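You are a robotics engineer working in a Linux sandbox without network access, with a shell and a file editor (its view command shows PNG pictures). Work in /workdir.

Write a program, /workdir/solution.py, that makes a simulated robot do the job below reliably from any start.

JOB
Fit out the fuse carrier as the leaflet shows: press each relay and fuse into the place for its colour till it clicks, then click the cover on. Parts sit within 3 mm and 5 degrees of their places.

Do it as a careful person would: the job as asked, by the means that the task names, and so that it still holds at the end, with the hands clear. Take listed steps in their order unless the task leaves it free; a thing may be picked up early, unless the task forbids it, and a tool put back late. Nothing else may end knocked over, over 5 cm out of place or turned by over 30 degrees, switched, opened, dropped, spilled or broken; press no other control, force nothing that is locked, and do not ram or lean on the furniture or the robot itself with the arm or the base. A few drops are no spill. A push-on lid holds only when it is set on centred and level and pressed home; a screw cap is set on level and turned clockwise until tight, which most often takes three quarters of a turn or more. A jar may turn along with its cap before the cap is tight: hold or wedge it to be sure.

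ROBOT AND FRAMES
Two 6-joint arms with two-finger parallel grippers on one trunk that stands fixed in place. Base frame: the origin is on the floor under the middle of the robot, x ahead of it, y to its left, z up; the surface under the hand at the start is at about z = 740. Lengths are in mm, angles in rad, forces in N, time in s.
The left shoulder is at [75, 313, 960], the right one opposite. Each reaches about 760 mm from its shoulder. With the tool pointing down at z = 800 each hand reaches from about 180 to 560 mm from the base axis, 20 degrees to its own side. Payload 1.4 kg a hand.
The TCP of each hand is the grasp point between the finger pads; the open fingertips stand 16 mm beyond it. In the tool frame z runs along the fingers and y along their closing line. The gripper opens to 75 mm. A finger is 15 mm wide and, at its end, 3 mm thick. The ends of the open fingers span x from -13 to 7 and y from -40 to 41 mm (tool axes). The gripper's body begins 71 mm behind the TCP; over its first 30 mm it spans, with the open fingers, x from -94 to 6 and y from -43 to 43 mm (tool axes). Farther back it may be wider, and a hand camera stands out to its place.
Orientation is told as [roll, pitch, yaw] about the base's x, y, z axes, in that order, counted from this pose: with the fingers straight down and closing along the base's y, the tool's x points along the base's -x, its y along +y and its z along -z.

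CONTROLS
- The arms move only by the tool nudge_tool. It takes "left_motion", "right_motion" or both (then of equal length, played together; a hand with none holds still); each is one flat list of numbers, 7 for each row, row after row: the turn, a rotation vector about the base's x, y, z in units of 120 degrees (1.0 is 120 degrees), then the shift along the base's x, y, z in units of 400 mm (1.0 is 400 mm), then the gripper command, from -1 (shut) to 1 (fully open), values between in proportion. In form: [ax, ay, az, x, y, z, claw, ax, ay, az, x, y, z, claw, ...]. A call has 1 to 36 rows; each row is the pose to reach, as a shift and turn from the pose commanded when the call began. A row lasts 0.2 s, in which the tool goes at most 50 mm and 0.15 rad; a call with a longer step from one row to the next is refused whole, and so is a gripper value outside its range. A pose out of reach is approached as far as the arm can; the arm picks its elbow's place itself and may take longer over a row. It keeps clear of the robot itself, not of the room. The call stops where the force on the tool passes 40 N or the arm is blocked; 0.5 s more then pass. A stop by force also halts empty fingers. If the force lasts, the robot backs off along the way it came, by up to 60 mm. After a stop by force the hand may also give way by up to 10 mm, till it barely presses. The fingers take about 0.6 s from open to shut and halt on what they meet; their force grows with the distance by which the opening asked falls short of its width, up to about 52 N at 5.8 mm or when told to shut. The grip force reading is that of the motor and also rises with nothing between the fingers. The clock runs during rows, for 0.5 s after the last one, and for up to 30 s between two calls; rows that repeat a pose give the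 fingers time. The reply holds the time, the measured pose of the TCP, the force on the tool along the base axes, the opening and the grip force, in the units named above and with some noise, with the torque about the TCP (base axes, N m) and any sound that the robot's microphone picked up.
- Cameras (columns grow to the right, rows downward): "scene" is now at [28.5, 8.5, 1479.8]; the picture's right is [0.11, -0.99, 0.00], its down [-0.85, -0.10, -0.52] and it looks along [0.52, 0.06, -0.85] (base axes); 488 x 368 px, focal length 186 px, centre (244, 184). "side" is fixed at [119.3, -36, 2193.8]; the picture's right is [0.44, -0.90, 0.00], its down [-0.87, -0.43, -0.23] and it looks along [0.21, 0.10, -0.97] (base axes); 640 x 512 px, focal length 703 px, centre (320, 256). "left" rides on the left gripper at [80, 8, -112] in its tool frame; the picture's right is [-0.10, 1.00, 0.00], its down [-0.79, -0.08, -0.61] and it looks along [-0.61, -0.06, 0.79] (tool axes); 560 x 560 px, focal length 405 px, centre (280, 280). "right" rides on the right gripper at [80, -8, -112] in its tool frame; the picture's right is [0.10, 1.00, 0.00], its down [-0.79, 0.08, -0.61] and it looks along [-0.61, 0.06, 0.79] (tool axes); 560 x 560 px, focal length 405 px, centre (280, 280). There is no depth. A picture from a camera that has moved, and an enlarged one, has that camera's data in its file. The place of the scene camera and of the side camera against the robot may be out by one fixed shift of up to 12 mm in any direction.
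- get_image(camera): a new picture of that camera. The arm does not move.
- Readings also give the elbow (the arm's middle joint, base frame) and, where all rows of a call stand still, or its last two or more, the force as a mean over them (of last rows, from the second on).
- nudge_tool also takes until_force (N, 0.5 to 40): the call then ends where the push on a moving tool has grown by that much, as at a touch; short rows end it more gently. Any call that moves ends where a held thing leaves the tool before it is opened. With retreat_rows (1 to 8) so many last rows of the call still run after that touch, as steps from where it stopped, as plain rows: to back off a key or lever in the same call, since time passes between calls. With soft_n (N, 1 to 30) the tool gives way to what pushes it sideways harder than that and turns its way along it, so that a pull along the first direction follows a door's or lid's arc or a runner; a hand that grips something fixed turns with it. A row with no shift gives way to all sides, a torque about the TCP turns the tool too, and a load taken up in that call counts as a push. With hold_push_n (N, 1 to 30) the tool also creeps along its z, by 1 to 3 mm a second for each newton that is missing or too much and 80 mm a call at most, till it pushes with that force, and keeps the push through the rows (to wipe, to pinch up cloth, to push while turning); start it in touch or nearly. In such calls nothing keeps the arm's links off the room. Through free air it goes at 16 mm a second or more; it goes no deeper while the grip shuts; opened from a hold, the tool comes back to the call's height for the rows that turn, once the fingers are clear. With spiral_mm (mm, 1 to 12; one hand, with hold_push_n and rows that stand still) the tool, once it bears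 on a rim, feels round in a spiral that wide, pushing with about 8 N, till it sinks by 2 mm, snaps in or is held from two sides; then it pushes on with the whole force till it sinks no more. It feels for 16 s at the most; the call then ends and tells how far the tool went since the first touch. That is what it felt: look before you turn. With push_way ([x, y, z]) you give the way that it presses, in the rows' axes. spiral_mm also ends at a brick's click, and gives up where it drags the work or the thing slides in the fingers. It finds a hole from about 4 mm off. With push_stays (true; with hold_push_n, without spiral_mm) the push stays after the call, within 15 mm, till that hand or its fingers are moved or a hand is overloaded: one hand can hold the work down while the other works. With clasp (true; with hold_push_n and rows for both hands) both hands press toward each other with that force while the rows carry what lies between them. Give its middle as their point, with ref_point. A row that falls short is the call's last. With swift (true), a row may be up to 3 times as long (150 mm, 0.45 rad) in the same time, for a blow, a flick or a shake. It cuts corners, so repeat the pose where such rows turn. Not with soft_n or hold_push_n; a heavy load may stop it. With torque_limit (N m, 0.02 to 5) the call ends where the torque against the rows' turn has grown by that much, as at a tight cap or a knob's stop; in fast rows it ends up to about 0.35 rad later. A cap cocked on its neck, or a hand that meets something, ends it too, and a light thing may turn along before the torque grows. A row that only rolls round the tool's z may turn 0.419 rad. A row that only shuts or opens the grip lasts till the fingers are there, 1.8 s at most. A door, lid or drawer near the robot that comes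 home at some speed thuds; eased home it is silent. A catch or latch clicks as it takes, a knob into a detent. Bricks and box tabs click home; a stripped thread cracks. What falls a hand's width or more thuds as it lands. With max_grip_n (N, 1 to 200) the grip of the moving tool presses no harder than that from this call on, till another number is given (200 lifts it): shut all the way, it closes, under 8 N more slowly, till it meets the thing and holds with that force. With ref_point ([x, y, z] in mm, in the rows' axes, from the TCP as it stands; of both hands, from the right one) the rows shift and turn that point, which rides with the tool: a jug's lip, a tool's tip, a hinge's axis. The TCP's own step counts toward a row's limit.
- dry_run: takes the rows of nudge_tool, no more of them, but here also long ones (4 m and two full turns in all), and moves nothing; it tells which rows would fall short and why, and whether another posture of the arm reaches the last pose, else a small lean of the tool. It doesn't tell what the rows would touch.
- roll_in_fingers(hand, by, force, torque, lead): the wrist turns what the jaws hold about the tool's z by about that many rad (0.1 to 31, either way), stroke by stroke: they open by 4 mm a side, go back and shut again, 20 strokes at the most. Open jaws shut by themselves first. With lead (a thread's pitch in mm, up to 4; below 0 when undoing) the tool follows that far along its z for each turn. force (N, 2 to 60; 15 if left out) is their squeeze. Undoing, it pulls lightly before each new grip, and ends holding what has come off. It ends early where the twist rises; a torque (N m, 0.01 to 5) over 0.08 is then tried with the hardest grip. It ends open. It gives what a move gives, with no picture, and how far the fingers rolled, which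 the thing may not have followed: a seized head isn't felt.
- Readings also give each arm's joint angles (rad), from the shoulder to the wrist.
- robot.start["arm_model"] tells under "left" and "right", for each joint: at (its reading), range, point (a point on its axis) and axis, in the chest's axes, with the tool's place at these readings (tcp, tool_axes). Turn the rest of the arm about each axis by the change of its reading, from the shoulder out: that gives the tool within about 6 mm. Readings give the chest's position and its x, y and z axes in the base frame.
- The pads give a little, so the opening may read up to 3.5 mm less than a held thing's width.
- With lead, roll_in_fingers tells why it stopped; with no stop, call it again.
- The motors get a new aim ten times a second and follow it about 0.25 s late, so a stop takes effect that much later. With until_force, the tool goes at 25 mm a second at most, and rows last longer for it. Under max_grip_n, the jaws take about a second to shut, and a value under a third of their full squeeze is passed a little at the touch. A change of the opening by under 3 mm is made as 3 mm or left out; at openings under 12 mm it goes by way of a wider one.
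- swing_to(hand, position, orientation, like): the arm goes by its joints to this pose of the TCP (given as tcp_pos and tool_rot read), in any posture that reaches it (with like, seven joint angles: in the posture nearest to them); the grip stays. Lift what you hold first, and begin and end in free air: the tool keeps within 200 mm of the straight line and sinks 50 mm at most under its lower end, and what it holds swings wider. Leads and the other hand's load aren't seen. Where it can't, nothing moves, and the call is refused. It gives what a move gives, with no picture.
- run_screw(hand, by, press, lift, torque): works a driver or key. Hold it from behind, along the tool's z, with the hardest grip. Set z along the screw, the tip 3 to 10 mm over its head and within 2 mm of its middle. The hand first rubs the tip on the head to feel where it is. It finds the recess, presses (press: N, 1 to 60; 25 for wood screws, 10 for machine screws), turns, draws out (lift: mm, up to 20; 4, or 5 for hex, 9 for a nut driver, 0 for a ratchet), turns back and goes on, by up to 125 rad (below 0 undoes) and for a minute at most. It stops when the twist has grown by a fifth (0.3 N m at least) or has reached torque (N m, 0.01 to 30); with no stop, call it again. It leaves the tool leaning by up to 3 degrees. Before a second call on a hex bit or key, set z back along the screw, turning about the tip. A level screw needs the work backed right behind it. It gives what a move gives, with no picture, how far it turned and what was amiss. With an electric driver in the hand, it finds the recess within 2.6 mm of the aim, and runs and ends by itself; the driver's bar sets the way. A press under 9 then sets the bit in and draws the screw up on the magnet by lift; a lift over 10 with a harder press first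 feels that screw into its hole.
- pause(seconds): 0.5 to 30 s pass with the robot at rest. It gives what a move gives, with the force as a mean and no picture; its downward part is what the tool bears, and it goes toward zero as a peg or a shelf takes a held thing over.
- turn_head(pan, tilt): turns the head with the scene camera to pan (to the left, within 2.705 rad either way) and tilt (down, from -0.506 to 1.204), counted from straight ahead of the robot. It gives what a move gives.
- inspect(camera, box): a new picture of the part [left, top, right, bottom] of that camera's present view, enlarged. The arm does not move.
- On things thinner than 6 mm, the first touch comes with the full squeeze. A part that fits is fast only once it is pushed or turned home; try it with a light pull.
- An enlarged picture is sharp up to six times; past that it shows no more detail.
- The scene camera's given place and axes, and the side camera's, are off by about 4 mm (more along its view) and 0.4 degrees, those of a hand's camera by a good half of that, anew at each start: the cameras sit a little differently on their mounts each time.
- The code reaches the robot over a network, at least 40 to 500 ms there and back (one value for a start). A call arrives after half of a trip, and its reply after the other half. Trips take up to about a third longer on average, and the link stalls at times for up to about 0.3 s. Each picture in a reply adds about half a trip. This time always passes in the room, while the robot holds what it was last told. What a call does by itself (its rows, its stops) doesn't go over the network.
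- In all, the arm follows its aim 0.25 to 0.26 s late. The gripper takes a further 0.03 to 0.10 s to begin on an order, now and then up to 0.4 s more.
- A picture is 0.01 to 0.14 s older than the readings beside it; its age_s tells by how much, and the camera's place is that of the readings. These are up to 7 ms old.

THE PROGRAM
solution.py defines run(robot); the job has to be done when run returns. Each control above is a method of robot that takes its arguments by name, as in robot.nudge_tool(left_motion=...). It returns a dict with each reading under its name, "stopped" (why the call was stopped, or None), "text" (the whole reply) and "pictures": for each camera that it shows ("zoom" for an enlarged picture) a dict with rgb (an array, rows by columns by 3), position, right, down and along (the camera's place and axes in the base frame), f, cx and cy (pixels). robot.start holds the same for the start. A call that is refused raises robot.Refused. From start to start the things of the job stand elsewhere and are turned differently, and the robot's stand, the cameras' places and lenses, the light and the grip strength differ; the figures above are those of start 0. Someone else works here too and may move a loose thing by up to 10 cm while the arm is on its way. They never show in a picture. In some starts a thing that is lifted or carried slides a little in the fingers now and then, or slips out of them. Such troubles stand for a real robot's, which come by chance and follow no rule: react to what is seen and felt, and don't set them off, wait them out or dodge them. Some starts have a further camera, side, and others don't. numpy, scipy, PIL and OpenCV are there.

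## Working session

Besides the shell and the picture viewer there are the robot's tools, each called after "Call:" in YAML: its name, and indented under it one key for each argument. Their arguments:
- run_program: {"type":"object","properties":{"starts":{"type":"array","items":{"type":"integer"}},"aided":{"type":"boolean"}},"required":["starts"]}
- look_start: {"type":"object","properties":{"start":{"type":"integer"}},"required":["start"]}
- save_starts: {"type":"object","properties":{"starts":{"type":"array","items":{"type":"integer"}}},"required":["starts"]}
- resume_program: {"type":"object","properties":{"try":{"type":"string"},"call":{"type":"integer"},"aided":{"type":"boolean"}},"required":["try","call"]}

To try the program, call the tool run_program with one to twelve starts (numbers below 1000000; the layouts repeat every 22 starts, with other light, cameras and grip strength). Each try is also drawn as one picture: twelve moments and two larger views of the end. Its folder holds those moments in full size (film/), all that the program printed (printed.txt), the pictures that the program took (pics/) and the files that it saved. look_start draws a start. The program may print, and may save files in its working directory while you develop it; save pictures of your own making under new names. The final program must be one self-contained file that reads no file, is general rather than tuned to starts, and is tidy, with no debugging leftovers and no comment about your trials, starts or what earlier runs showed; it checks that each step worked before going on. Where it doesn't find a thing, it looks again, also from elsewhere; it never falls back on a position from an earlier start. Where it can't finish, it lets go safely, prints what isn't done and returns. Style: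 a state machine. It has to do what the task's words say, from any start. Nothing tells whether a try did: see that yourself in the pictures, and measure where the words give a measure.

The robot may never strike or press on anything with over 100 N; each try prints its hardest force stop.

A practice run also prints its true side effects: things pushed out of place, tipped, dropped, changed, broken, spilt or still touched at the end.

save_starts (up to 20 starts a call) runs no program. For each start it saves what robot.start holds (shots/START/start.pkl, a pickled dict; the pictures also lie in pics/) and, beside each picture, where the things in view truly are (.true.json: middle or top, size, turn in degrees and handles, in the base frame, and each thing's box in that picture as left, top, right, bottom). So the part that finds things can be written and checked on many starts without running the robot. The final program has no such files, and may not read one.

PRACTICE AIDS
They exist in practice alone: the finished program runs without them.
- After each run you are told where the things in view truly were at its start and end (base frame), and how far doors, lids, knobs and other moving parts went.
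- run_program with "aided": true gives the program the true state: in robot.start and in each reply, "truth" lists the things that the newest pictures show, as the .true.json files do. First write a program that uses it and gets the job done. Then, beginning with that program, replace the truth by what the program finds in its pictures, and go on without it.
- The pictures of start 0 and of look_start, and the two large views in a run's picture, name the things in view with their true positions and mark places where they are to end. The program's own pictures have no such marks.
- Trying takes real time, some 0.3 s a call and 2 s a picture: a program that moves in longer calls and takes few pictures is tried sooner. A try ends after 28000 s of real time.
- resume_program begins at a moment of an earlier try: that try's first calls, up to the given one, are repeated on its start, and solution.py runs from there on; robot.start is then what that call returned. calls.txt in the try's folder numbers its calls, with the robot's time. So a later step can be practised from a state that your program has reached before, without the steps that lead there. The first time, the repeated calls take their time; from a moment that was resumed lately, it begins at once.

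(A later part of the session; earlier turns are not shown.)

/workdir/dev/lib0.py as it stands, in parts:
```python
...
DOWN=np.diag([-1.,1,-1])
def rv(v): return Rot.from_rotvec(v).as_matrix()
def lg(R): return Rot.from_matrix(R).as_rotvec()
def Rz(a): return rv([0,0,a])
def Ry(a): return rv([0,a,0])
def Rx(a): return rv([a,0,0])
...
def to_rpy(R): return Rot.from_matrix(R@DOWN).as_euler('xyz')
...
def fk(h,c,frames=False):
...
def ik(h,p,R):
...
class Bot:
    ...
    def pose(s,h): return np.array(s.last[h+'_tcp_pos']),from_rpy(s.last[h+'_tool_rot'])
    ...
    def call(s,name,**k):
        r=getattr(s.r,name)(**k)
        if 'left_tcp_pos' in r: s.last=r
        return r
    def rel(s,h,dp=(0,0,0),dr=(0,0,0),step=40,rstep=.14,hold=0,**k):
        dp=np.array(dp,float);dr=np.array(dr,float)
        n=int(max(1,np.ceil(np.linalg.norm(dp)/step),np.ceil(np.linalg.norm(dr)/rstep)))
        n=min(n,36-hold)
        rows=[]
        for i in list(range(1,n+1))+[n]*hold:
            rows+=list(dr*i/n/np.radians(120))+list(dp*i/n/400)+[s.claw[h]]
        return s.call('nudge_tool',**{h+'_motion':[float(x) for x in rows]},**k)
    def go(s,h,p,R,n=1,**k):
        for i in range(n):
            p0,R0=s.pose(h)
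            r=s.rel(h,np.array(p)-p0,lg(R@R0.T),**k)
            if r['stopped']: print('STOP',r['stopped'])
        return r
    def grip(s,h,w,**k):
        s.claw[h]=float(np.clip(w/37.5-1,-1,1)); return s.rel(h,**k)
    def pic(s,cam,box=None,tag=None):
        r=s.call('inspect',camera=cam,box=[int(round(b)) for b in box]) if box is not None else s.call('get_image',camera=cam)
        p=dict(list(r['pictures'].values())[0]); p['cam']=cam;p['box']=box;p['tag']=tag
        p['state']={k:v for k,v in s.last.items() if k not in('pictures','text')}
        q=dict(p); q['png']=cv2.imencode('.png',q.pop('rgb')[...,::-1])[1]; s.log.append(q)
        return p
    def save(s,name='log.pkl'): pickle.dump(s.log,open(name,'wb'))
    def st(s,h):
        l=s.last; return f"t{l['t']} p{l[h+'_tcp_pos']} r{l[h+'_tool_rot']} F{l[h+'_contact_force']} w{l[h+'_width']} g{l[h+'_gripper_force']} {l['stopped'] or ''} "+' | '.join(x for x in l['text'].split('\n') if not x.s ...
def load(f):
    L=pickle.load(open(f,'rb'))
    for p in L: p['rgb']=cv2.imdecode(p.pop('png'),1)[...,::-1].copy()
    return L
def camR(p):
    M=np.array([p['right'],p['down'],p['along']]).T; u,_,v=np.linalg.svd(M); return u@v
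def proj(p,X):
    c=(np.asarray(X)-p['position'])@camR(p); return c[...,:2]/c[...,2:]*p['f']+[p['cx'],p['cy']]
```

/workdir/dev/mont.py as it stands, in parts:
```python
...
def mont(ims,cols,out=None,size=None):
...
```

View /workdir/v/m1.png

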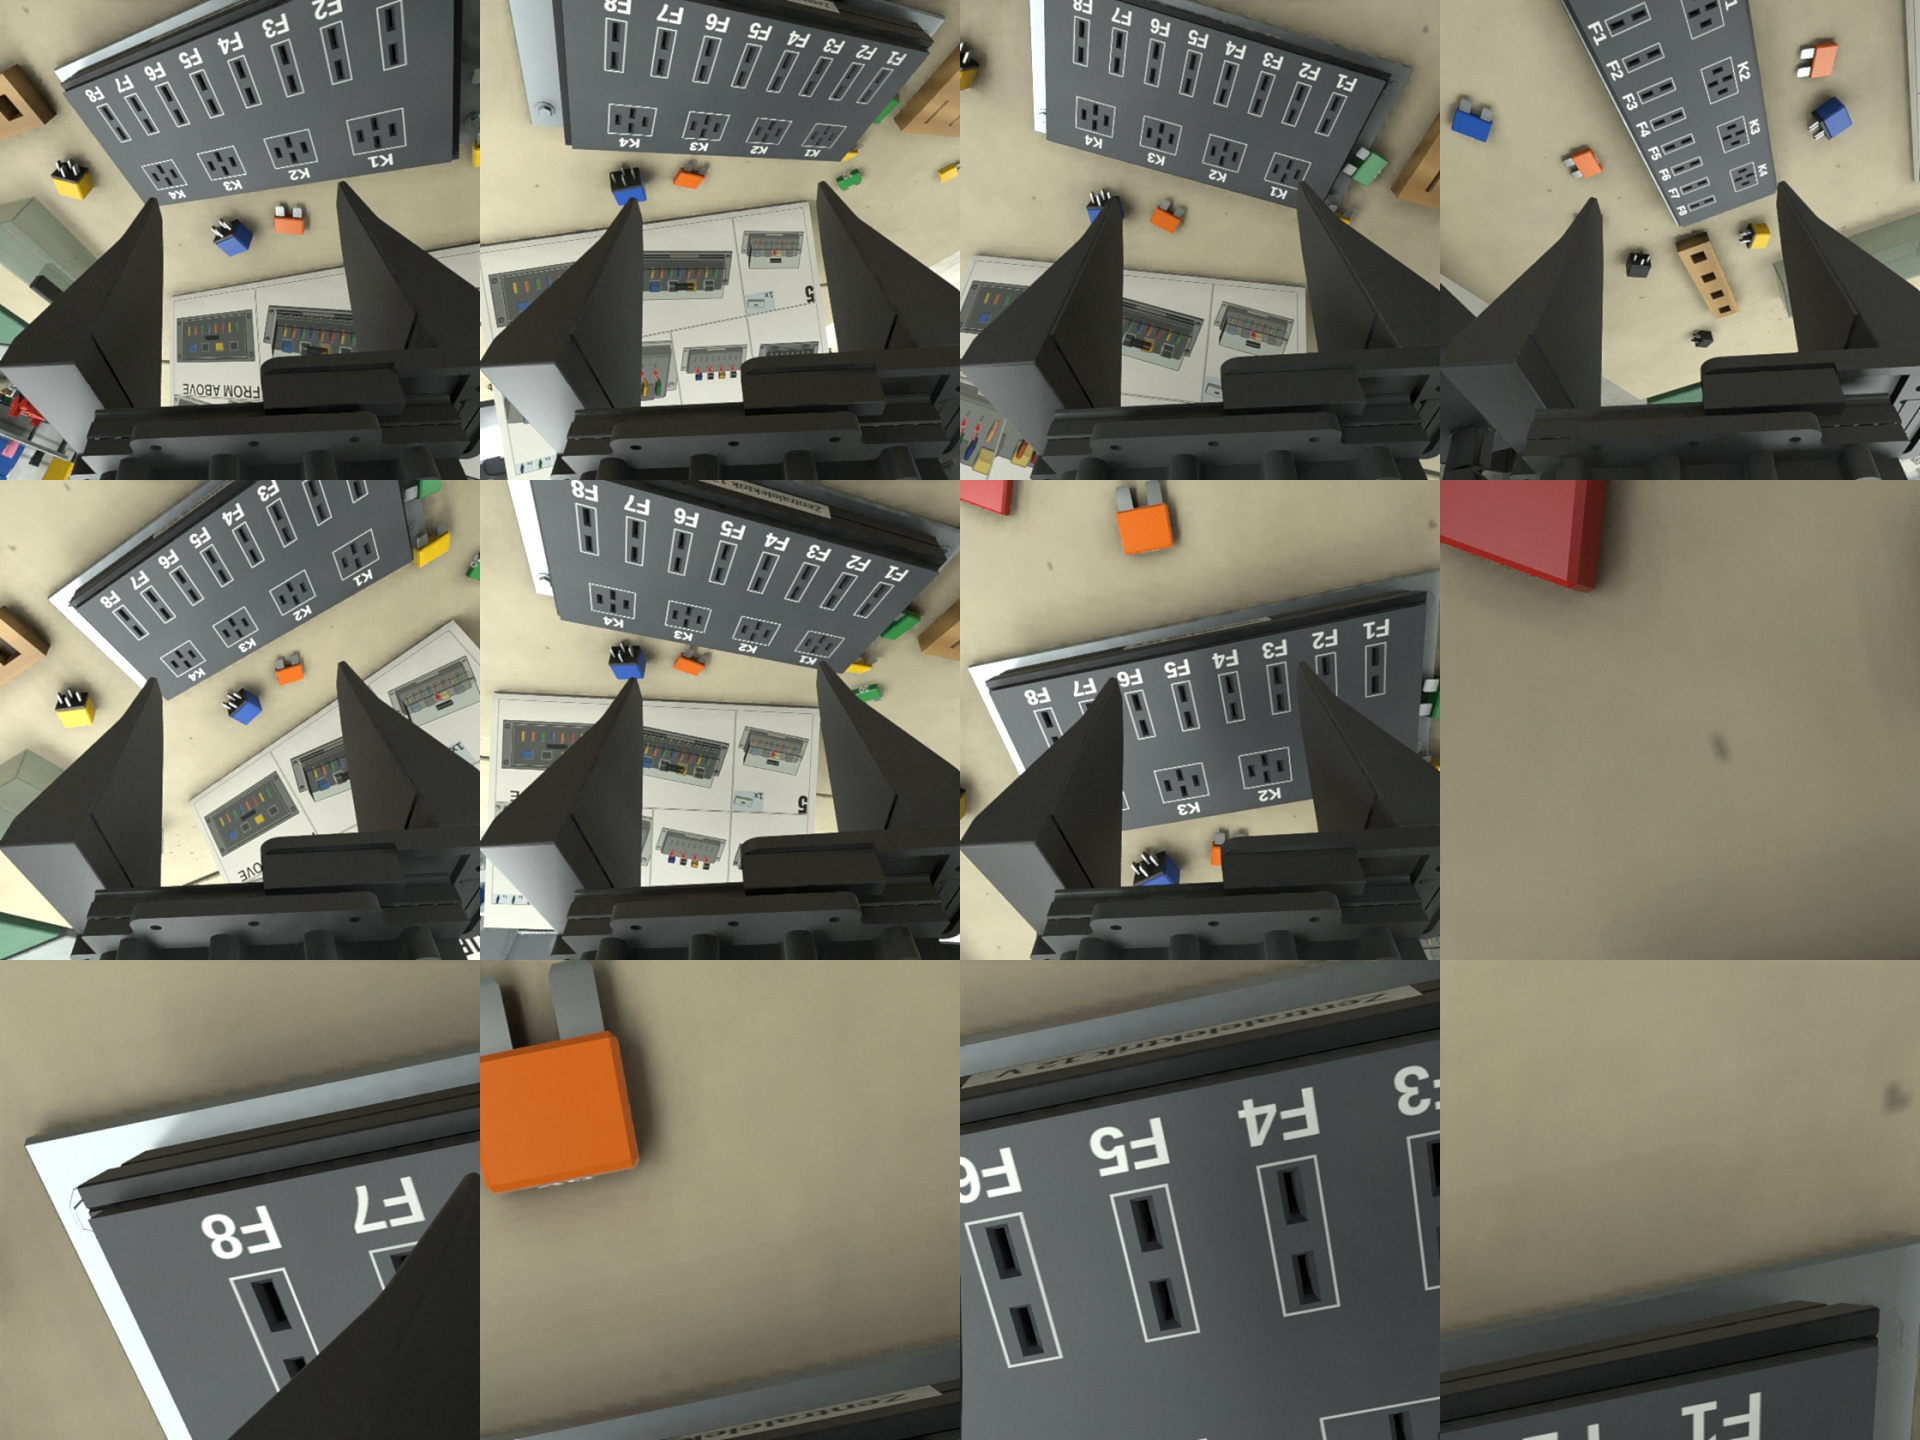

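```bash
cd /workdir; cat > dev/e1.py <<'E'
import sys,json;sys.path.insert(0,'dev')
from lib0 import *
def ld(f):
    p=json.load(open(f+'.json')); p={k:np.array(v) if isinstance(v,list) else v for k,v in p.items()}; p['rgb']=cv2.imread(f+'.png')[...,::-1]; return p
def rect(p,C,yaw,s=6,W=155,H=70):
    u,v=np.meshgrid((np.arange(2*W*s)+.5)/s-W,H-(np.arange(2*H*s)+.5)/s)
    X=np.stack([u,v,0*u],-1)@Rz(yaw).T+C
    m=(proj(p,X)-.5).astype(np.float32)
    return cv2.remap(np.ascontiguousarray(p['rgb']),m[...,0],m[...,1],cv2.INTER_CUBIC)
if __name__=='__main__':
    a=rect(ld('runs/003_start0/pics/006_zoom'),[466,134,770],np.radians(-76));b=rect(ld('runs/003_start0/pics/007_zoom'),[466,134,770],np.radians(-76))
    a[:,900:]=b[:,900:]
    a=np.clip(a*1.5,0,255).astype(np.uint8)
    cv2.imwrite('v/m1.png',a[...,::-1])
E
python3 dev/e1.py
```

```text
(no output)
```

View /workdir/v/m1.png

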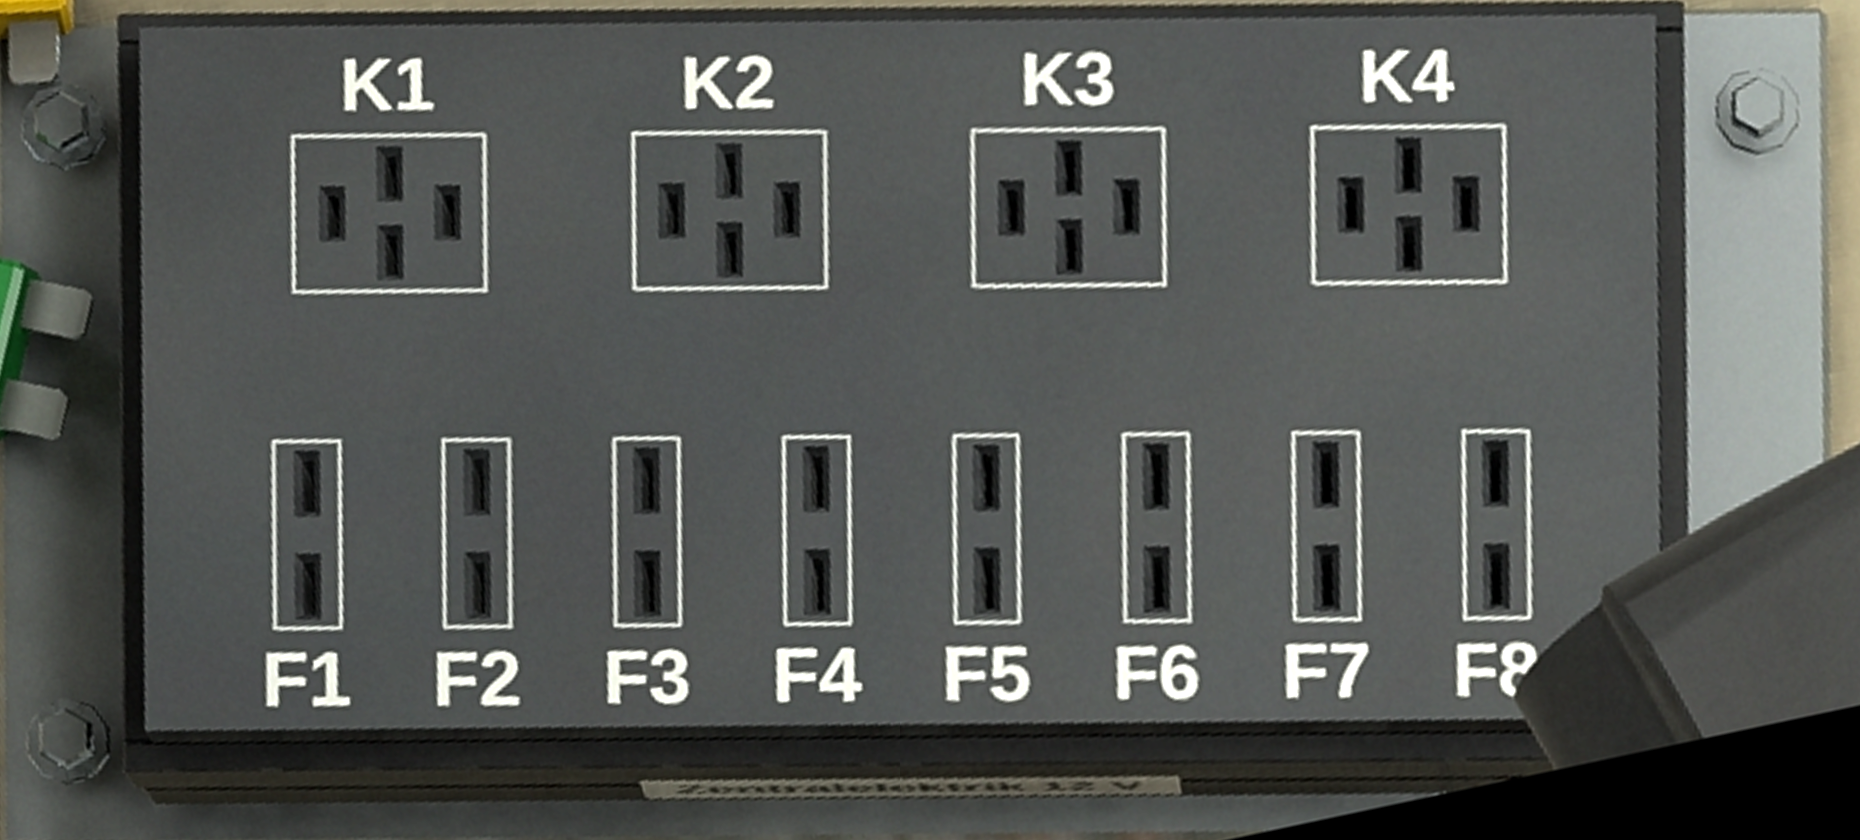

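```bash
cd /workdir; cat > dev/car0.py <<'E'
import sys;sys.path.insert(0,'/workdir/dev')
from lib0 import *
from scipy.optimize import least_squares
def T_(R=None,p=(0,0,0)):
    T=np.eye(4); T[:3,3]=p
    if R is not None: T[:3,:3]=R
    return T
def inv(T): return T_(T[:3,:3].T,-T[:3,:3].T@T[:3,3])
def ap(T,X): return np.asarray(X)@T[:3,:3].T+T[:3,3]
def tw(x): return T_(rv(x[3:]),x[:3])
def untw(T): return np.r_[T[:3,3],lg(T[:3,:3])]
def px(p,c): return c[...,:2]/np.maximum(c[...,2:],1)*p['f']+[p['cx']-.5,p['cy']-.5]
def camT(p): return T_(camR(p),p['position'])
G=dict(ry=26.5,fy=-26.5,rw=16,rh=13,fw=5.6,fh=15.5,Fx=-5.9,Ft=-46.8,Fm=-51,Kx=-6.6,Ky=47.4)
def strokes(G=G):
    S=[]
    def box(x,y,w,h): S.extend([(x-w,y-h,x+w,y-h,.8),(x-w,y+h,x+w,y+h,.8),(x-w,y-h,x-w,y+h,.8),(x+w,y-h,x+w,y+h,.8)])
    for i in range(4):
        x=56*(i-1.5); box(x,G['ry'],G['rw'],G['rh']); S.append((x+G['Kx'],G['Ky']-4.3,x+G['Kx'],G['Ky']+4.3,1.8))
    for i in range(8):
        x=28*(i-3.5); box(x,G['fy'],G['fw'],G['fh']); x+=G['Fx']
        S.extend([(x,-55,x,-46.5,1.8),(x+1,G['Ft'],x+5.4,G['Ft'],1.4),(x+1,G['Fm'],x+5.2,G['Fm'],1.4)])
    return np.array(S)
def samples(G=G):
    P=[];D=[];W=[]
    for s,s0 in zip(strokes(G),strokes()):
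        L=np.hypot(*(s0[2:4]-s0[:2])); n=max(1,int(L/2.5))
        for t in (np.arange(n)+.5)/n: P.append([*(s[:2]+t*(s[2:4]-s[:2])),0]);D.append([*(s0[2:4]-s0[:2])/L,0]);W.append(s[4])
    return np.array(P),np.array(D),np.array(W)
def samp(im,uv): 
    uv=uv.astype(np.float32); return cv2.remap(im,uv[...,0],uv[...,1],cv2.INTER_LINEAR,borderMode=cv2.BORDER_REPLICATE)
def coarse(p,T,g):
    s=1.; W,H=170,105
    tm=np.zeros((120*4,240*4),np.float32)
    for a in strokes(): cv2.line(tm,(int((a[0]+120)*4),int((a[1]+60)*4)),(int((a[2]+120)*4),int((a[3]+60)*4)),1,int(a[4]*4))
    tm=cv2.GaussianBlur(cv2.resize(tm,(240,120),interpolation=cv2.INTER_AREA),(0,0),1.3)
    u,v=np.meshgrid(np.arange(4*W)/2+.25-W,np.arange(4*H)/2+.25-H); X=np.stack([u,v,0*u],-1)
    best=(-1,)
    uv=px(p,ap(T,X)); r=samp(g,uv); r=np.log(r+20)
    r=cv2.morphologyEx(r,cv2.MORPH_TOPHAT,np.ones((9,9))); r*=((uv>0)&(uv<g.shape[::-1])).all(-1)
    r=cv2.GaussianBlur(cv2.resize(r,(2*W,2*H),interpolation=cv2.INTER_AREA),(0,0),1)
    for yaw in np.radians(np.arange(-8,9,1.5)):
      for sc in (.94,.96,.98,1,1.02,1.04,1.06):
        A=Rz(yaw)[:2,:2]*sc; c=np.array([W-.5,H-.5]); M=np.c_[A,c-A@c]
        q=cv2.warpAffine(r,M,r.shape[::-1],flags=cv2.INTER_LINEAR|cv2.WARP_INVERSE_MAP)
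        m=cv2.matchTemplate(q,tm,cv2.TM_CCOEFF_NORMED); _,mx,_,l=cv2.minMaxLoc(m)
        if mx>best[0]: best=(mx,A,A@(np.array(l)+[120-W,60-H]))
    P=samples()[0]; Q=P.copy(); Q[:,:2]=P[:,:2]@best[1].T+best[2]; uv=px(p,ap(T,Q))
    x=least_squares(lambda x:np.r_[(px(p,ap(T@tw(x),P))-uv).ravel(),x[3:5]*300],np.zeros(6)).x
    return T@tw(x),best[0]
def measure(p,T,g,rng):
    P,D,W=samples(); N=np.cross(D,[0,0,1])
    t=np.arange(-rng-2,rng+2.01,.1)
    uv=px(p,ap(T,P[:,None]+t[None,:,None]*N[:,None])); ok=((uv>1)&(uv<np.array(g.shape[::-1])-2)).all((1,2))
    pr=cv2.GaussianBlur(samp(g,uv),(21,1),3.5)
    sc=pr[:,20:-20]-np.where(W[:,None]>1,np.maximum(pr[:,2:-38],pr[:,38:-2]),np.maximum(pr[:,8:-32],pr[:,32:-8]))
    i=sc.argmax(1); k=np.arange(len(P)); st=sc[k,i]; ok&=(st>8)&(i>0)&(i<sc.shape[1]-1)
    w=np.arange(-15,16); seg=pr[k[:,None],i[:,None]+20+w]; seg=np.maximum(seg-(pr[k,i+20]-st*.6)[:,None],0)+1e-9
    off=t[i+20]+(seg*w).sum(1)/seg.sum(1)*.1
    a=px(p,ap(T,P+off[:,None]*N)); d=px(p,ap(T,P+D))-px(p,ap(T,P)); n=d[:,::-1]*[1,-1]/np.linalg.norm(d,axis=1)[:,None]
    return ok,a[ok],n[ok]
def fit(p,T):
    g=p['rgb'].min(-1).astype(np.float32)
    T,sc=coarse(p,T,g); P=samples()[0]
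    for rng in (4,4,3,2,1.5,1):
        ok,a,n=measure(p,T,g,rng); mm=p['f']/np.median(ap(T,P[ok])[:,2])
        r=least_squares(lambda x:((px(p,ap(T@tw(x),P[ok]))-a)*n).sum(1),np.zeros(6),loss='cauchy',f_scale=.2*rng*mm,x_scale=[1,1,1,.01,.01,.01])
        T=T@tw(r.x)
    return T,dict(sc=sc,n=ok.sum(),inl=(abs(r.fun)<.3*mm).sum(),med=np.median(abs(r.fun)),ok=ok,a=a,nn=n)
if __name__=='__main__':
    np.set_printoptions(precision=3,suppress=True,linewidth=200)
    L=load('runs/005_start0/log.pkl'); C=T_(Rz(np.radians(-75.6)),[470,140,772]); out=[]
    for p in L:
        if p['box'] and p['box'][1]==0: continue
        T,i=fit(p,inv(camT(p))@C); e=untw(inv(C)@camT(p)@T)
        print(p['tag'],round(i['sc'],2),i['n'],i['inl'],round(i['med'],2),e[:3],np.degrees(e[3:])); p.pop('rgb'); out.append((p,T,i))
    pickle.dump(out,open('dev/fit5.pkl','wb'))
E
python3 dev/car0.py
```

```text
1 0.45 346 284 0.33 [-52.175  -6.325  10.976] [-3.217 -3.756  2.364]
2 0.58 474 392 0.26 [  1.534 -13.41    1.322] [-2.901 -3.022  3.452]
3 0.67 471 371 0.24 [ 6.722 -5.676 15.072] [-3.324 -3.521  3.447]
4 0.57 456 329 0.23 [ 5.862 -0.956 11.642] [-3.189 -3.77   2.731]
5 0.62 440 334 0.2 [  2.874 -10.441   6.623] [-3.438 -3.036  3.198]
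6 0.57 476 382 0.24 [ 4.247 -9.405  4.44 ] [-3.173 -3.542  2.452]
7 0.5 326 260 0.23 [-50.56   -4.596  11.508] [-3.133 -3.571  3.229]
8 0.63 456 332 0.18 [ 5.622 -9.695  7.198] [-3.733 -3.416  2.187]
9 0.66 453 328 0.18 [  0.745 -15.975   0.57 ] [-3.926 -2.808  3.059]
10 0.61 476 360 0.22 [  0.123 -15.046  -1.453] [-3.424 -3.017  3.173]
11 0.54 364 278 0.19 [-2.171 -6.086  1.617] [-3.551 -3.281  2.632]
12 0.63 410 297 0.22 [ 3.025 -5.1    7.631] [-3.42  -3.234  3.036]
13 0.69 476 340 0.23 [  7.607 -10.442  10.312] [-3.43  -3.604  2.913]
14 0.61 437 317 0.18 [  2.179 -12.272   1.806] [-3.945 -3.022  2.274]
15 0.63 477 364 0.21 [  7.683 -10.268   9.39 ] [-3.479 -3.779  2.35 ]
16 0.66 473 325 0.21 [  7.524 -14.533   5.404] [-3.664 -3.334  2.349]
17 0.57 435 317 0.19 [ -3.148 -15.301  -2.702] [-3.753 -2.819  2.997]
18 0.68 437 325 0.18 [ -4.686 -10.111  -2.633] [-3.837 -2.449  3.18 ]
19 0.54 382 303 0.2 [-0.129 -5.395  5.111] [-3.472 -3.453  2.721]
20 0.55 460 355 0.21 [ 3.623 -6.447  7.494] [-3.175 -3.82   1.978]
21 0.59 458 335 0.19 [  3.778 -12.286   2.454] [-3.905 -3.183  1.719]
22 0.53 439 337 0.21 [ 1.408 -6.215  7.363] [-3.483 -3.672  2.302]
23 0.62 474 367 0.18 [ 8.758 -3.399 19.203] [-3.155 -4.103  2.859]
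24 0.6 446 344 0.2 [ 8.476 -8.622 11.069] [-3.285 -3.708  2.416]
25 0.65 476 334 0.23 [ 7.802 -9.304 11.943] [-3.435 -3.758  2.613]
26 0.66 473 352 0.23 [ 7.456 -7.632 13.375] [-3.451 -3.832  2.711]
27 0.52 370 279 0.2 [ -2.204 -10.066   0.907] [-3.449 -2.948  3.037]
28 0.49 356 268 0.17 [-48.649  -6.622  11.112] [-3.172 -3.893  1.992]
29 0.6 473 356 0.19 [ 6.397 -8.689  9.879] [-3.438 -3.699  1.776]
30 0.41 393 336 0.24 [ 2.993 -0.69  11.322] [-3.196 -3.695  2.548]
rep 0.41 393 340 0.24 [ 3.012 -0.727 11.349] [-3.214 -3.697  2.541]
rep 0.42 393 338 0.24 [ 3.026 -0.727 11.334] [-3.211 -3.697  2.543]
rep 0.42 393 337 0.24 [ 3.021 -0.727 11.339] [-3.217 -3.702  2.542]
None 0.55 340 273 0.29 [-5.939 -4.168 11.369] [-3.349 -2.3    4.668]
None 0.19 35 29 0.62 [21.498 -2.158 13.352] [-4.021 -1.893  4.634]
None 0.32 129 98 0.95 [-6.246 -4.487 11.975] [-3.928 -1.281  4.924]
None 0.27 65 42 1.09 [-36.498  -4.465   2.629] [-0.641  1.487  5.425]
```

```bash
cd /workdir; cat > dev/e2.py <<'E'
from car0 import *
np.set_printoptions(precision=3,suppress=True,linewidth=200)
out=pickle.load(open('dev/fit5.pkl','rb'))
out=[o for i,o in enumerate(out[:34]) if i not in(0,6,27,30,31,32)]
keys=[k for k in G if k!='ry']
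def res(x):
    g=dict(G); g.update(zip(keys,x)); P=samples(g)[0]; k1,df,dcx,dcy=x[len(keys):len(keys)+4]; R=[]
    for j,(p,T,i) in enumerate(out):
        c=ap(T@tw(x[len(keys)+4+6*j:][:6]),P[i['ok']]); u=c[:,:2]/c[:,2:]; u=u*(1+k1*(u**2).sum(1,keepdims=True))*(p['f']+df)+[p['cx']-.5+dcx,p['cy']-.5+dcy]
        R.append(((u-i['a'])*i['nn']).sum(1))
    return np.concatenate(R)
x0=np.r_[[G[k] for k in keys],np.zeros(4+6*len(out))]
r=least_squares(res,x0,loss='soft_l1',f_scale=.3,x_scale='jac',max_nfev=25)
print(dict(zip(keys,r.x.round(3).tolist())),r.x[len(keys):len(keys)+4],np.median(abs(r.fun)))
pickle.dump([(p,T@tw(r.x[len(keys)+4+6*j:][:6])) for j,(p,T,i) in enumerate(out)],open('dev/fit5b.pkl','wb'))
E
python3 dev/e2.py
cat > dev/e3.py <<'E'
from car0 import *
np.set_printoptions(precision=2,suppress=True,linewidth=200)
out=pickle.load(open('dev/fit5b.pkl','rb'))
h='left'
M=T_(rv([-0.4968,-0.5493,1.602]),[80,8,-112])
C=T_(Rz(np.radians(-75.6)),[470,140,772])
Q=[]
for p,T in out:
    t=camT(p)@inv(M); Q.append(ik(h,t[:3,3],t[:3,:3]))
def grav(c):
    p,F,pts,ax=fk(h,c,True)
    ms=[(1.2,(pts[1]+pts[2])/2,1),(1.0,(pts[2]+pts[3])/2,2),(.45,(pts[3]+pts[4])/2,3),(.4,pts[4],4),(.6,pts[4]+F[:,2]*70,5)]
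    return np.array([sum(m*9.81e-3*np.cross(x-pts[j],[0,0,-1])@ax[j] for m,x,k in ms if k>=j) for j in range(6)])
GR=np.array([grav(c) for c in Q]); print(GR.min(0),GR.max(0))
def res(x,mask):
    x=x*mask; R=[]
    for (p,T),c,g in zip(out,Q,GR):
        cc=c+x[:6]+x[18:24]*g+x[24:30]*np.tanh(g/.03)+x[30:36]*(c-np.mean(Q,0))
        pp,F=fk(h,cc); e=untw(inv(C@tw(x[6:12]))@T_(F,pp)@M@tw(x[12:18])@T)
        R.append(np.r_[e[:3],np.degrees(e[3:])*3])
    return np.r_[np.concatenate(R),x[:6]/.05*.3,x[6:9]/10*.3,x[9:11]*1e4,x[11]/.01*.3,x[12:15]/2*.3,x[15:18]/.004*.3,x[18:]*10]
for name,sl in [('off',[]),('sag',[(18,24)]),('bl',[(24,30)]),('sag+bl',[(18,30)]),('gain',[(30,36)]),('all',[(18,36)])]:
    m=np.zeros(36);m[:18]=1
    for a,b in sl:m[a:b]=1
    r=least_squares(res,np.zeros(36),args=(m,)); e=r.fun[:6*len(out)].reshape(-1,6)/[1,1,1,3,3,3]; x=r.x*m
    print(name,e.std(0),'\n  off',np.degrees(x[:6]),'C',x[6:9],np.degrees(x[11]),'M',x[12:15],np.degrees(x[15:18]),'\n  ',np.degrees(x[18:24]),np.degrees(x[24:30]),np.degrees(x[30:]))
E
python3 dev/e3.py
```

```text
{'fy': -26.411, 'rw': 15.796, 'rh': 12.827, 'fw': 5.334, 'fh': 15.387, 'Fx': -5.738, 'Ft': -46.647, 'Fm': -50.645, 'Kx': -6.154, 'Ky': 22.524} [ 0.004  0.077  0.121 -1.35 ] 0.09066497621492883
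[ 0.    4.85  4.46 -0.31 -0.21 -0.  ] [ 0.   11.01  5.31  0.52  0.15  0.  ]
off [0.72 0.62 0.47 0.14 0.1  0.13] 
  off [-1.02 -0.88  0.68 -0.3   4.04  2.62] C [-6.4   3.92 11.09] -0.1478297875158613 M [-3.64  1.32  3.57] [0.1  0.06 0.2 ] 
   [-0. -0. -0.  0. -0.  0.] [-0. -0. -0. -0.  0.  0.] [-0. -0.  0. -0. -0.  0.]
sag [0.7  0.51 0.27 0.13 0.1  0.13] 
  off [-1.02 -1.59  1.39 -0.15  4.04  2.62] C [-7.15  3.05 12.98] -0.1504725731278286 M [-3.57  1.54  3.34] [0.09 0.04 0.18] 
   [-0.    0.05 -0.14  0.49 -0.14  0.  ] [-0. -0. -0. -0.  0.  0.] [-0.  0. -0. -0. -0.  0.]
bl [0.74 0.58 0.38 0.13 0.12 0.13] 
  off [-0.99 -0.56  0.44 -0.38  4.02  2.65] C [-6.19  4.35 10.79] -0.15120455278475603 M [-3.66  1.28  3.55] [0.09 0.05 0.2 ] 
   [ 0.  0.  0.  0. -0. -0.] [ 0.   -0.2   0.16  0.06 -0.03  0.  ] [-0. -0.  0.  0. -0.  0.]
sag+bl [0.69 0.51 0.28 0.13 0.1  0.13] 
  off [-1.01 -1.19  1.05 -0.13  4.04  2.63] C [-7.23  3.04 13.12] -0.15223607035559647 M [-3.57  1.55  3.33] [0.09 0.04 0.19] 
   [ 0.    0.05 -0.15  0.54 -0.48 -0.  ] [ 0.   -0.43  0.38 -0.01  0.04  0.  ] [-0.  0. -0. -0. -0.  0.]
gain [0.61 0.5  0.26 0.1  0.09 0.13] 
  off [-1.06 -0.72 -0.24  0.5   4.09  2.56] C [-6.04  3.76 16.76] -0.13648427673693003 M [-3.39  3.04  1.46] [0.05 0.02 0.16] 
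   [ 0. -0. -0. -0.  0. -0.] [-0. -0. -0.  0.  0.  0.] [-0.66  0.01 -0.2  -0.48 -0.01  0.03]
all [0.62 0.47 0.28 0.09 0.09 0.13] 
  off [-1.05 -1.1   0.28  0.37  4.07  2.58] C [-6.1   3.89 16.2 ] -0.14022256113889622 M [-3.39  2.94  1.61] [0.06 0.02 0.17] 
   [ 0.    0.1  -0.11  0.17 -0.93 -0.  ] [ 0.   -0.4   0.1  -0.01  0.06  0.  ] [-0.64 -0.58 -0.13 -0.34 -0.19  0.03]
```

```bash
cd /workdir
cat > solution.py <<'E'
import sys; sys.path.insert(0,'/workdir/dev')
from lib0 import *
np.set_printoptions(precision=3,suppress=True,linewidth=200)
def run(robot):
    f=open('log.txt','w')
    def P(*a): print(*a,file=f,flush=True)
    b=Bot(robot); rng=np.random.default_rng(0); D=[]
    b.go('left',[250,450,950],DOWN)
    h='right'
    for p,R in (([300,-250,830],DOWN),([560,-60,850],Rz(.1)@Ry(-.4)@DOWN)):
        b.go(h,p,R)
        t=time.time(); r=b.call('swing_to',hand=h,position=list(map(float,p)),orientation=list(map(float,to_rpy(R)))); P(b.st(h),time.time()-t)
        c0=ik(h,np.array(p,float),R); c=c0.copy(); s=np.ones(6)
        for i in range(90):
            s=np.where(abs(c-c0)>.045,-np.sign(c-c0),s)
            cn=c+s*rng.choice([0,.001,.002,.004,.008,.016],6)
            (p0,R0),(p1,R1)=fk(h,c),fk(h,cn); c=cn
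            t=time.time(); b.rel(h,p1-p0,lg(R1@R0.T)); 
            D.append((c,ik(h,*b.pose(h)),b.q(h),b.last[h+'_contact_force'],b.last[h+'_ft_torque'],time.time()-t))
        for i in range(3):
            b.call('pause',seconds=2); P(b.st(h))
    pickle.dump(D,open('fric.pkl','wb'))
    side=robot.start['pictures']['side']
    def shot(tag,half,off):
        p,R=b.pose(h); u=proj(side,p+R@off); b.pic('side',[u[0]-half*1.25,u[1]-half,u[0]+half*1.25,u[1]+half],tag)
    for roll in (0,-np.pi/2):
        b.go(h,[600,-250,1000],Rx(roll)@Ry(-1.57)@DOWN,2)
        for w in (75,30,0):
            b.grip(h,w); P(b.st(h)); shot((roll,w),85,[0,0,-90]); 
            if roll==0: b.pic(h,tag=w)
    b.go(h,[300,-250,830],DOWN,2)
    for w in (75,60,45,30,20,12,0):
        b.grip(h,w); P(w,b.st(h)); b.pic(h,[150,150,410,410],w)
    b.rel(h,[0,0,-100],until_force=6); P(b.st(h),b.q(h))
    for i in range(8):
        b.rel(h,[0,0,-5],hold=2); P(b.st(h),b.last[h+'_ft_torque'],b.q(h))
    b.rel(h,[0,0,60]); P(b.st(h),b.q(h))
    b.save()
E
```

```text
(no output)
```

Call:
run_program:
  starts: [0]
  aided: true

```text
start 0: the program ran to its end; ended at 242 s after 236 calls; force stops 0; side effects: none; picture: runs/006_start0/film.png
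truly, at the start (base frame, mm): blade fuse middle [445.0, 295.0, 751.0], turned 104.0 degrees; blade fuse middle [477.0, 526.0, 744.0], turned 159.0 degrees; blade fuse middle [332.0, 5.0, 744.0], turned 164.0 degrees; blade fuse middle [349.0, 92.0, 744.0], turned -167.0 degrees; blade fuse middle [269.0, 159.0, 744.0], turned -129.0 degrees; blade fuse middle [545.0, 375.0, 744.0], turned -118.0 degrees; blade fuse middle [594.0, 163.0, 744.0], turned 179.0 degrees; blade fuse middle [502.0, 310.0, 750.0], turned 17.0 degrees; relay middle [464.0, -360.0, 752.0], turned 56.0 degrees; relay middle [549.0, -68.0, 752.0], turned 77.0 degrees; relay middle [381.0, -81.0, 752.0], turned -24.0 degrees; relay middle [617.0, 99.0, 752.0], turned 123.0 degrees; fuse cover middle [733.0, -187.0, 773.0], turned 15.0 degrees; fuse rack middle [380.0, 396.0, 750.0], turned -76.0 degrees; relay rack middle [487.0, -164.0, 750.0], turned -76.0 degrees
truly, at the end (base frame, mm): blade fuse middle [445.0, 295.0, 751.0], turned 104.0 degrees; blade fuse middle [477.0, 526.0, 744.0], turned 159.0 degrees; blade fuse middle [332.0, 5.0, 744.0], turned 164.0 degrees; blade fuse middle [349.0, 92.0, 744.0], turned -167.0 degrees; blade fuse middle [269.0, 159.0, 744.0], turned -129.0 degrees; blade fuse middle [545.0, 375.0, 744.0], turned -118.0 degrees; blade fuse middle [594.0, 163.0, 744.0], turned 179.0 degrees; blade fuse middle [502.0, 310.0, 750.0], turned 17.0 degrees; relay middle [464.0, -360.0, 752.0], turned 56.0 degrees; relay middle [549.0, -68.0, 752.0], turned 77.0 degrees; relay middle [381.0, -81.0, 752.0], turned -24.0 degrees; relay middle [617.0, 99.0, 752.0], turned 123.0 degrees; fuse cover middle [733.0, -187.0, 773.0], turned 15.0 degrees; relay rack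 middle [487.0, -164.0, 750.0], turned -76.0 degrees; fuse rack middle [380.0, 396.0, 750.0], turned -76.0 degrees
```

```bash
cd /workdir; sed -n '1,4p;15,40p' runs/006_start0/log.txt | tr -s ' '; cat > dev/plot.py <<'E'
import numpy as np,cv2
def plot(series,w=480,h=320,title='',dots=True):
    im=np.full((h,w,3),255,np.uint8); X=np.concatenate([s[0] for s in series]);Y=np.concatenate([s[1] for s in series])
    x0,x1,y0,y1=X.min(),X.max()+1e-9,Y.min(),Y.max()+1e-9
    f=lambda x,y:(int(20+(x-x0)/(x1-x0)*(w-30)),int(h-20-(y-y0)/(y1-y0)*(h-45)))
    if y0<0<y1: cv2.line(im,f(x0,0),f(x1,0),(200,200,200))
    for s,c in zip(series,[(255,0,0),(0,0,255),(0,160,0),(0,0,0),(200,0,200),(0,160,200)]*5):
        P=[f(*a) for a in zip(s[0],s[1])]
        if len(s)<3: cv2.polylines(im,[np.array(P)],False,c,1,cv2.LINE_AA)
        for p in P: cv2.circle(im,p,2,c,-1)
    cv2.putText(im,f'{title} x {x0:.3g}..{x1:.3g} y {y0:.3g}..{y1:.3g}',(5,15),0,.5,(0,0,0)); return im
E
cd dev; python3 - <<'E'
from lib0 import *; from plot import plot; from mont import mont
D=pickle.load(open('../runs/006_start0/fric.pkl','rb')); print(np.mean([d[5] for d in D]))
ims=[]
for S in (D[:90],D[90:]):
    c=np.array([d[0] for d in S]);q=np.array([d[1] for d in S])
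    for j in range(6): ims.append(plot([(np.arange(90),c[:,j]-c[0,j]),(np.arange(90),q[:,j]-c[0,j]),(np.arange(90),c[:,j]-q[:,j])],600,300,title=f'j{j+1}'))
mont(ims,3,'../v/m1.png')
L=load('../runs/006_start0/log.pkl')
mont([(255*(p['rgb'][...,::-1]/255.)**.6).astype(np.uint8) for p in L if p['cam']=='side']+[(255*(p['rgb'][...,::-1]/255.)**.6).astype(np.uint8) for p in [L[5],L[-4],L[-2]]],3,'../v/m2.png')
E
```

```text
t4.1 p[299.2, -250.8, 831.3] r[-0.009, -0.007, -0.004] F[-0.4, -0.1, 0.5] w75.0 g0.1 0.3576498031616211
t90.7 p[309.8, -244.6, 830.7] r[-0.033, -0.063, 0.007] F[0.4, -0.4, 0.5] w75.0 g0.0 
t93.4 p[309.8, -244.6, 830.7] r[-0.033, -0.063, 0.007] F[-1.0, 1.0, -0.6] w75.0 g0.0 
t96.1 p[309.8, -244.6, 830.7] r[-0.033, -0.063, 0.007] F[-0.1, 0.6, -0.7] w75.0 g0.1 
75 t217.4 p[296.9, -250.2, 828.8] r[0.004, 0.011, -0.003] F[-0.7, 0.1, 0.3] w75.0 g0.0 
60 t218.8 p[296.8, -250.1, 828.8] r[0.004, 0.011, -0.003] F[0.3, -0.2, 0.1] w60.0 g0.0 
45 t220.3 p[296.9, -250.0, 828.8] r[0.004, 0.011, -0.005] F[-0.7, 0.0, 1.0] w45.0 g0.1 
30 t221.8 p[296.8, -249.9, 828.8] r[0.004, 0.011, -0.005] F[-0.6, 0.1, 0.7] w30.0 g0.0 
20 t223.2 p[296.8, -249.9, 828.8] r[0.004, 0.011, -0.005] F[-0.6, -0.7, 0.1] w20.0 g0.1 
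12 t224.5 p[296.8, -249.8, 828.8] r[0.004, 0.011, -0.005] F[-1.1, 0.4, -0.3] w12.0 g0.1 
0 t226.0 p[296.8, -249.8, 828.8] r[0.004, 0.011, -0.005] F[0.3, -0.3, 0.0] w0.0 g40.4 
t230.4 p[298.1, -250.0, 755.6] r[0.003, 0.011, -0.007] F[0.3, -0.1, 0.6] w0.0 g40.0 stopped in row 3 (right hand): the force on the tool changed by as much as was asked; the commanded pose now lies on the row's line, as far along as the tool got stopped in row 3 (right hand): the force on the tool changed by as much as was asked; the commanded pose now lies on the row's line, as far along as the tool got [0.171 0.459 2.276 0.417 0.005 0.178]
t231.7 p[298.1, -250.0, 755.3] r[0.003, 0.011, -0.007] F[-1.1, 0.2, 3.1] w0.0 g39.9 [0.0, 0.03, -0.02] [0.171 0.461 2.276 0.417 0.005 0.178]
t233.0 p[298.1, -250.0, 755.1] r[0.003, 0.011, -0.007] F[-0.5, -0.1, 9.0] w0.0 g39.8 [-0.03, 0.05, 0.0] [0.171 0.461 2.276 0.415 0.005 0.178]
t234.4 p[298.3, -249.9, 755.0] r[0.002, 0.014, -0.007] F[-1.0, 1.0, 14.4] w0.0 g39.7 [-0.06, 0.0, -0.01] [0.171 0.464 2.272 0.419 0.005 0.178]
t235.7 p[298.3, -249.9, 754.8] r[0.002, 0.017, -0.007] F[-0.4, -0.5, 18.0] w0.0 g40.2 [-0.02, -0.12, -0.02] [0.171 0.468 2.267 0.422 0.005 0.178]
t237.1 p[298.4, -249.5, 754.4] r[0.0, 0.025, -0.005] F[-1.3, -1.2, 24.5] w0.0 g39.7 [-0.01, -0.16, -0.02] [0.175 0.473 2.262 0.429 0.005 0.18 ]
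t238.4 p[298.5, -249.5, 754.2] r[0.0, 0.03, -0.006] F[-1.6, -0.4, 29.4] w0.0 g40.0 [-0.04, -0.25, -0.05] [0.175 0.48 2.253 0.438 0.005 0.18 ]
t239.7 p[297.0, -250.1, 752.4] r[-0.002, 0.042, -0.007] F[-1.4, -1.1, 32.4] w0.0 g40.3 [0.02, -0.24, -0.03] [0.171 0.49 2.25 0.443 0.007 0.178]
t241.1 p[296.5, -249.9, 751.7] r[0.0, 0.047, -0.005] F[-0.4, -1.5, 36.2] w0.0 g40.5 [-0.03, -0.33, -0.04] [0.171 0.496 2.246 0.447 0.009 0.176]
t242.2 p[293.7, -250.2, 773.4] r[0.004, 0.031, -0.005] F[0.9, 0.7, -0.9] w0.0 g40.2 [0.171 0.405 2.26 0.506 0.009 0.176]
0.38241640991634795
```

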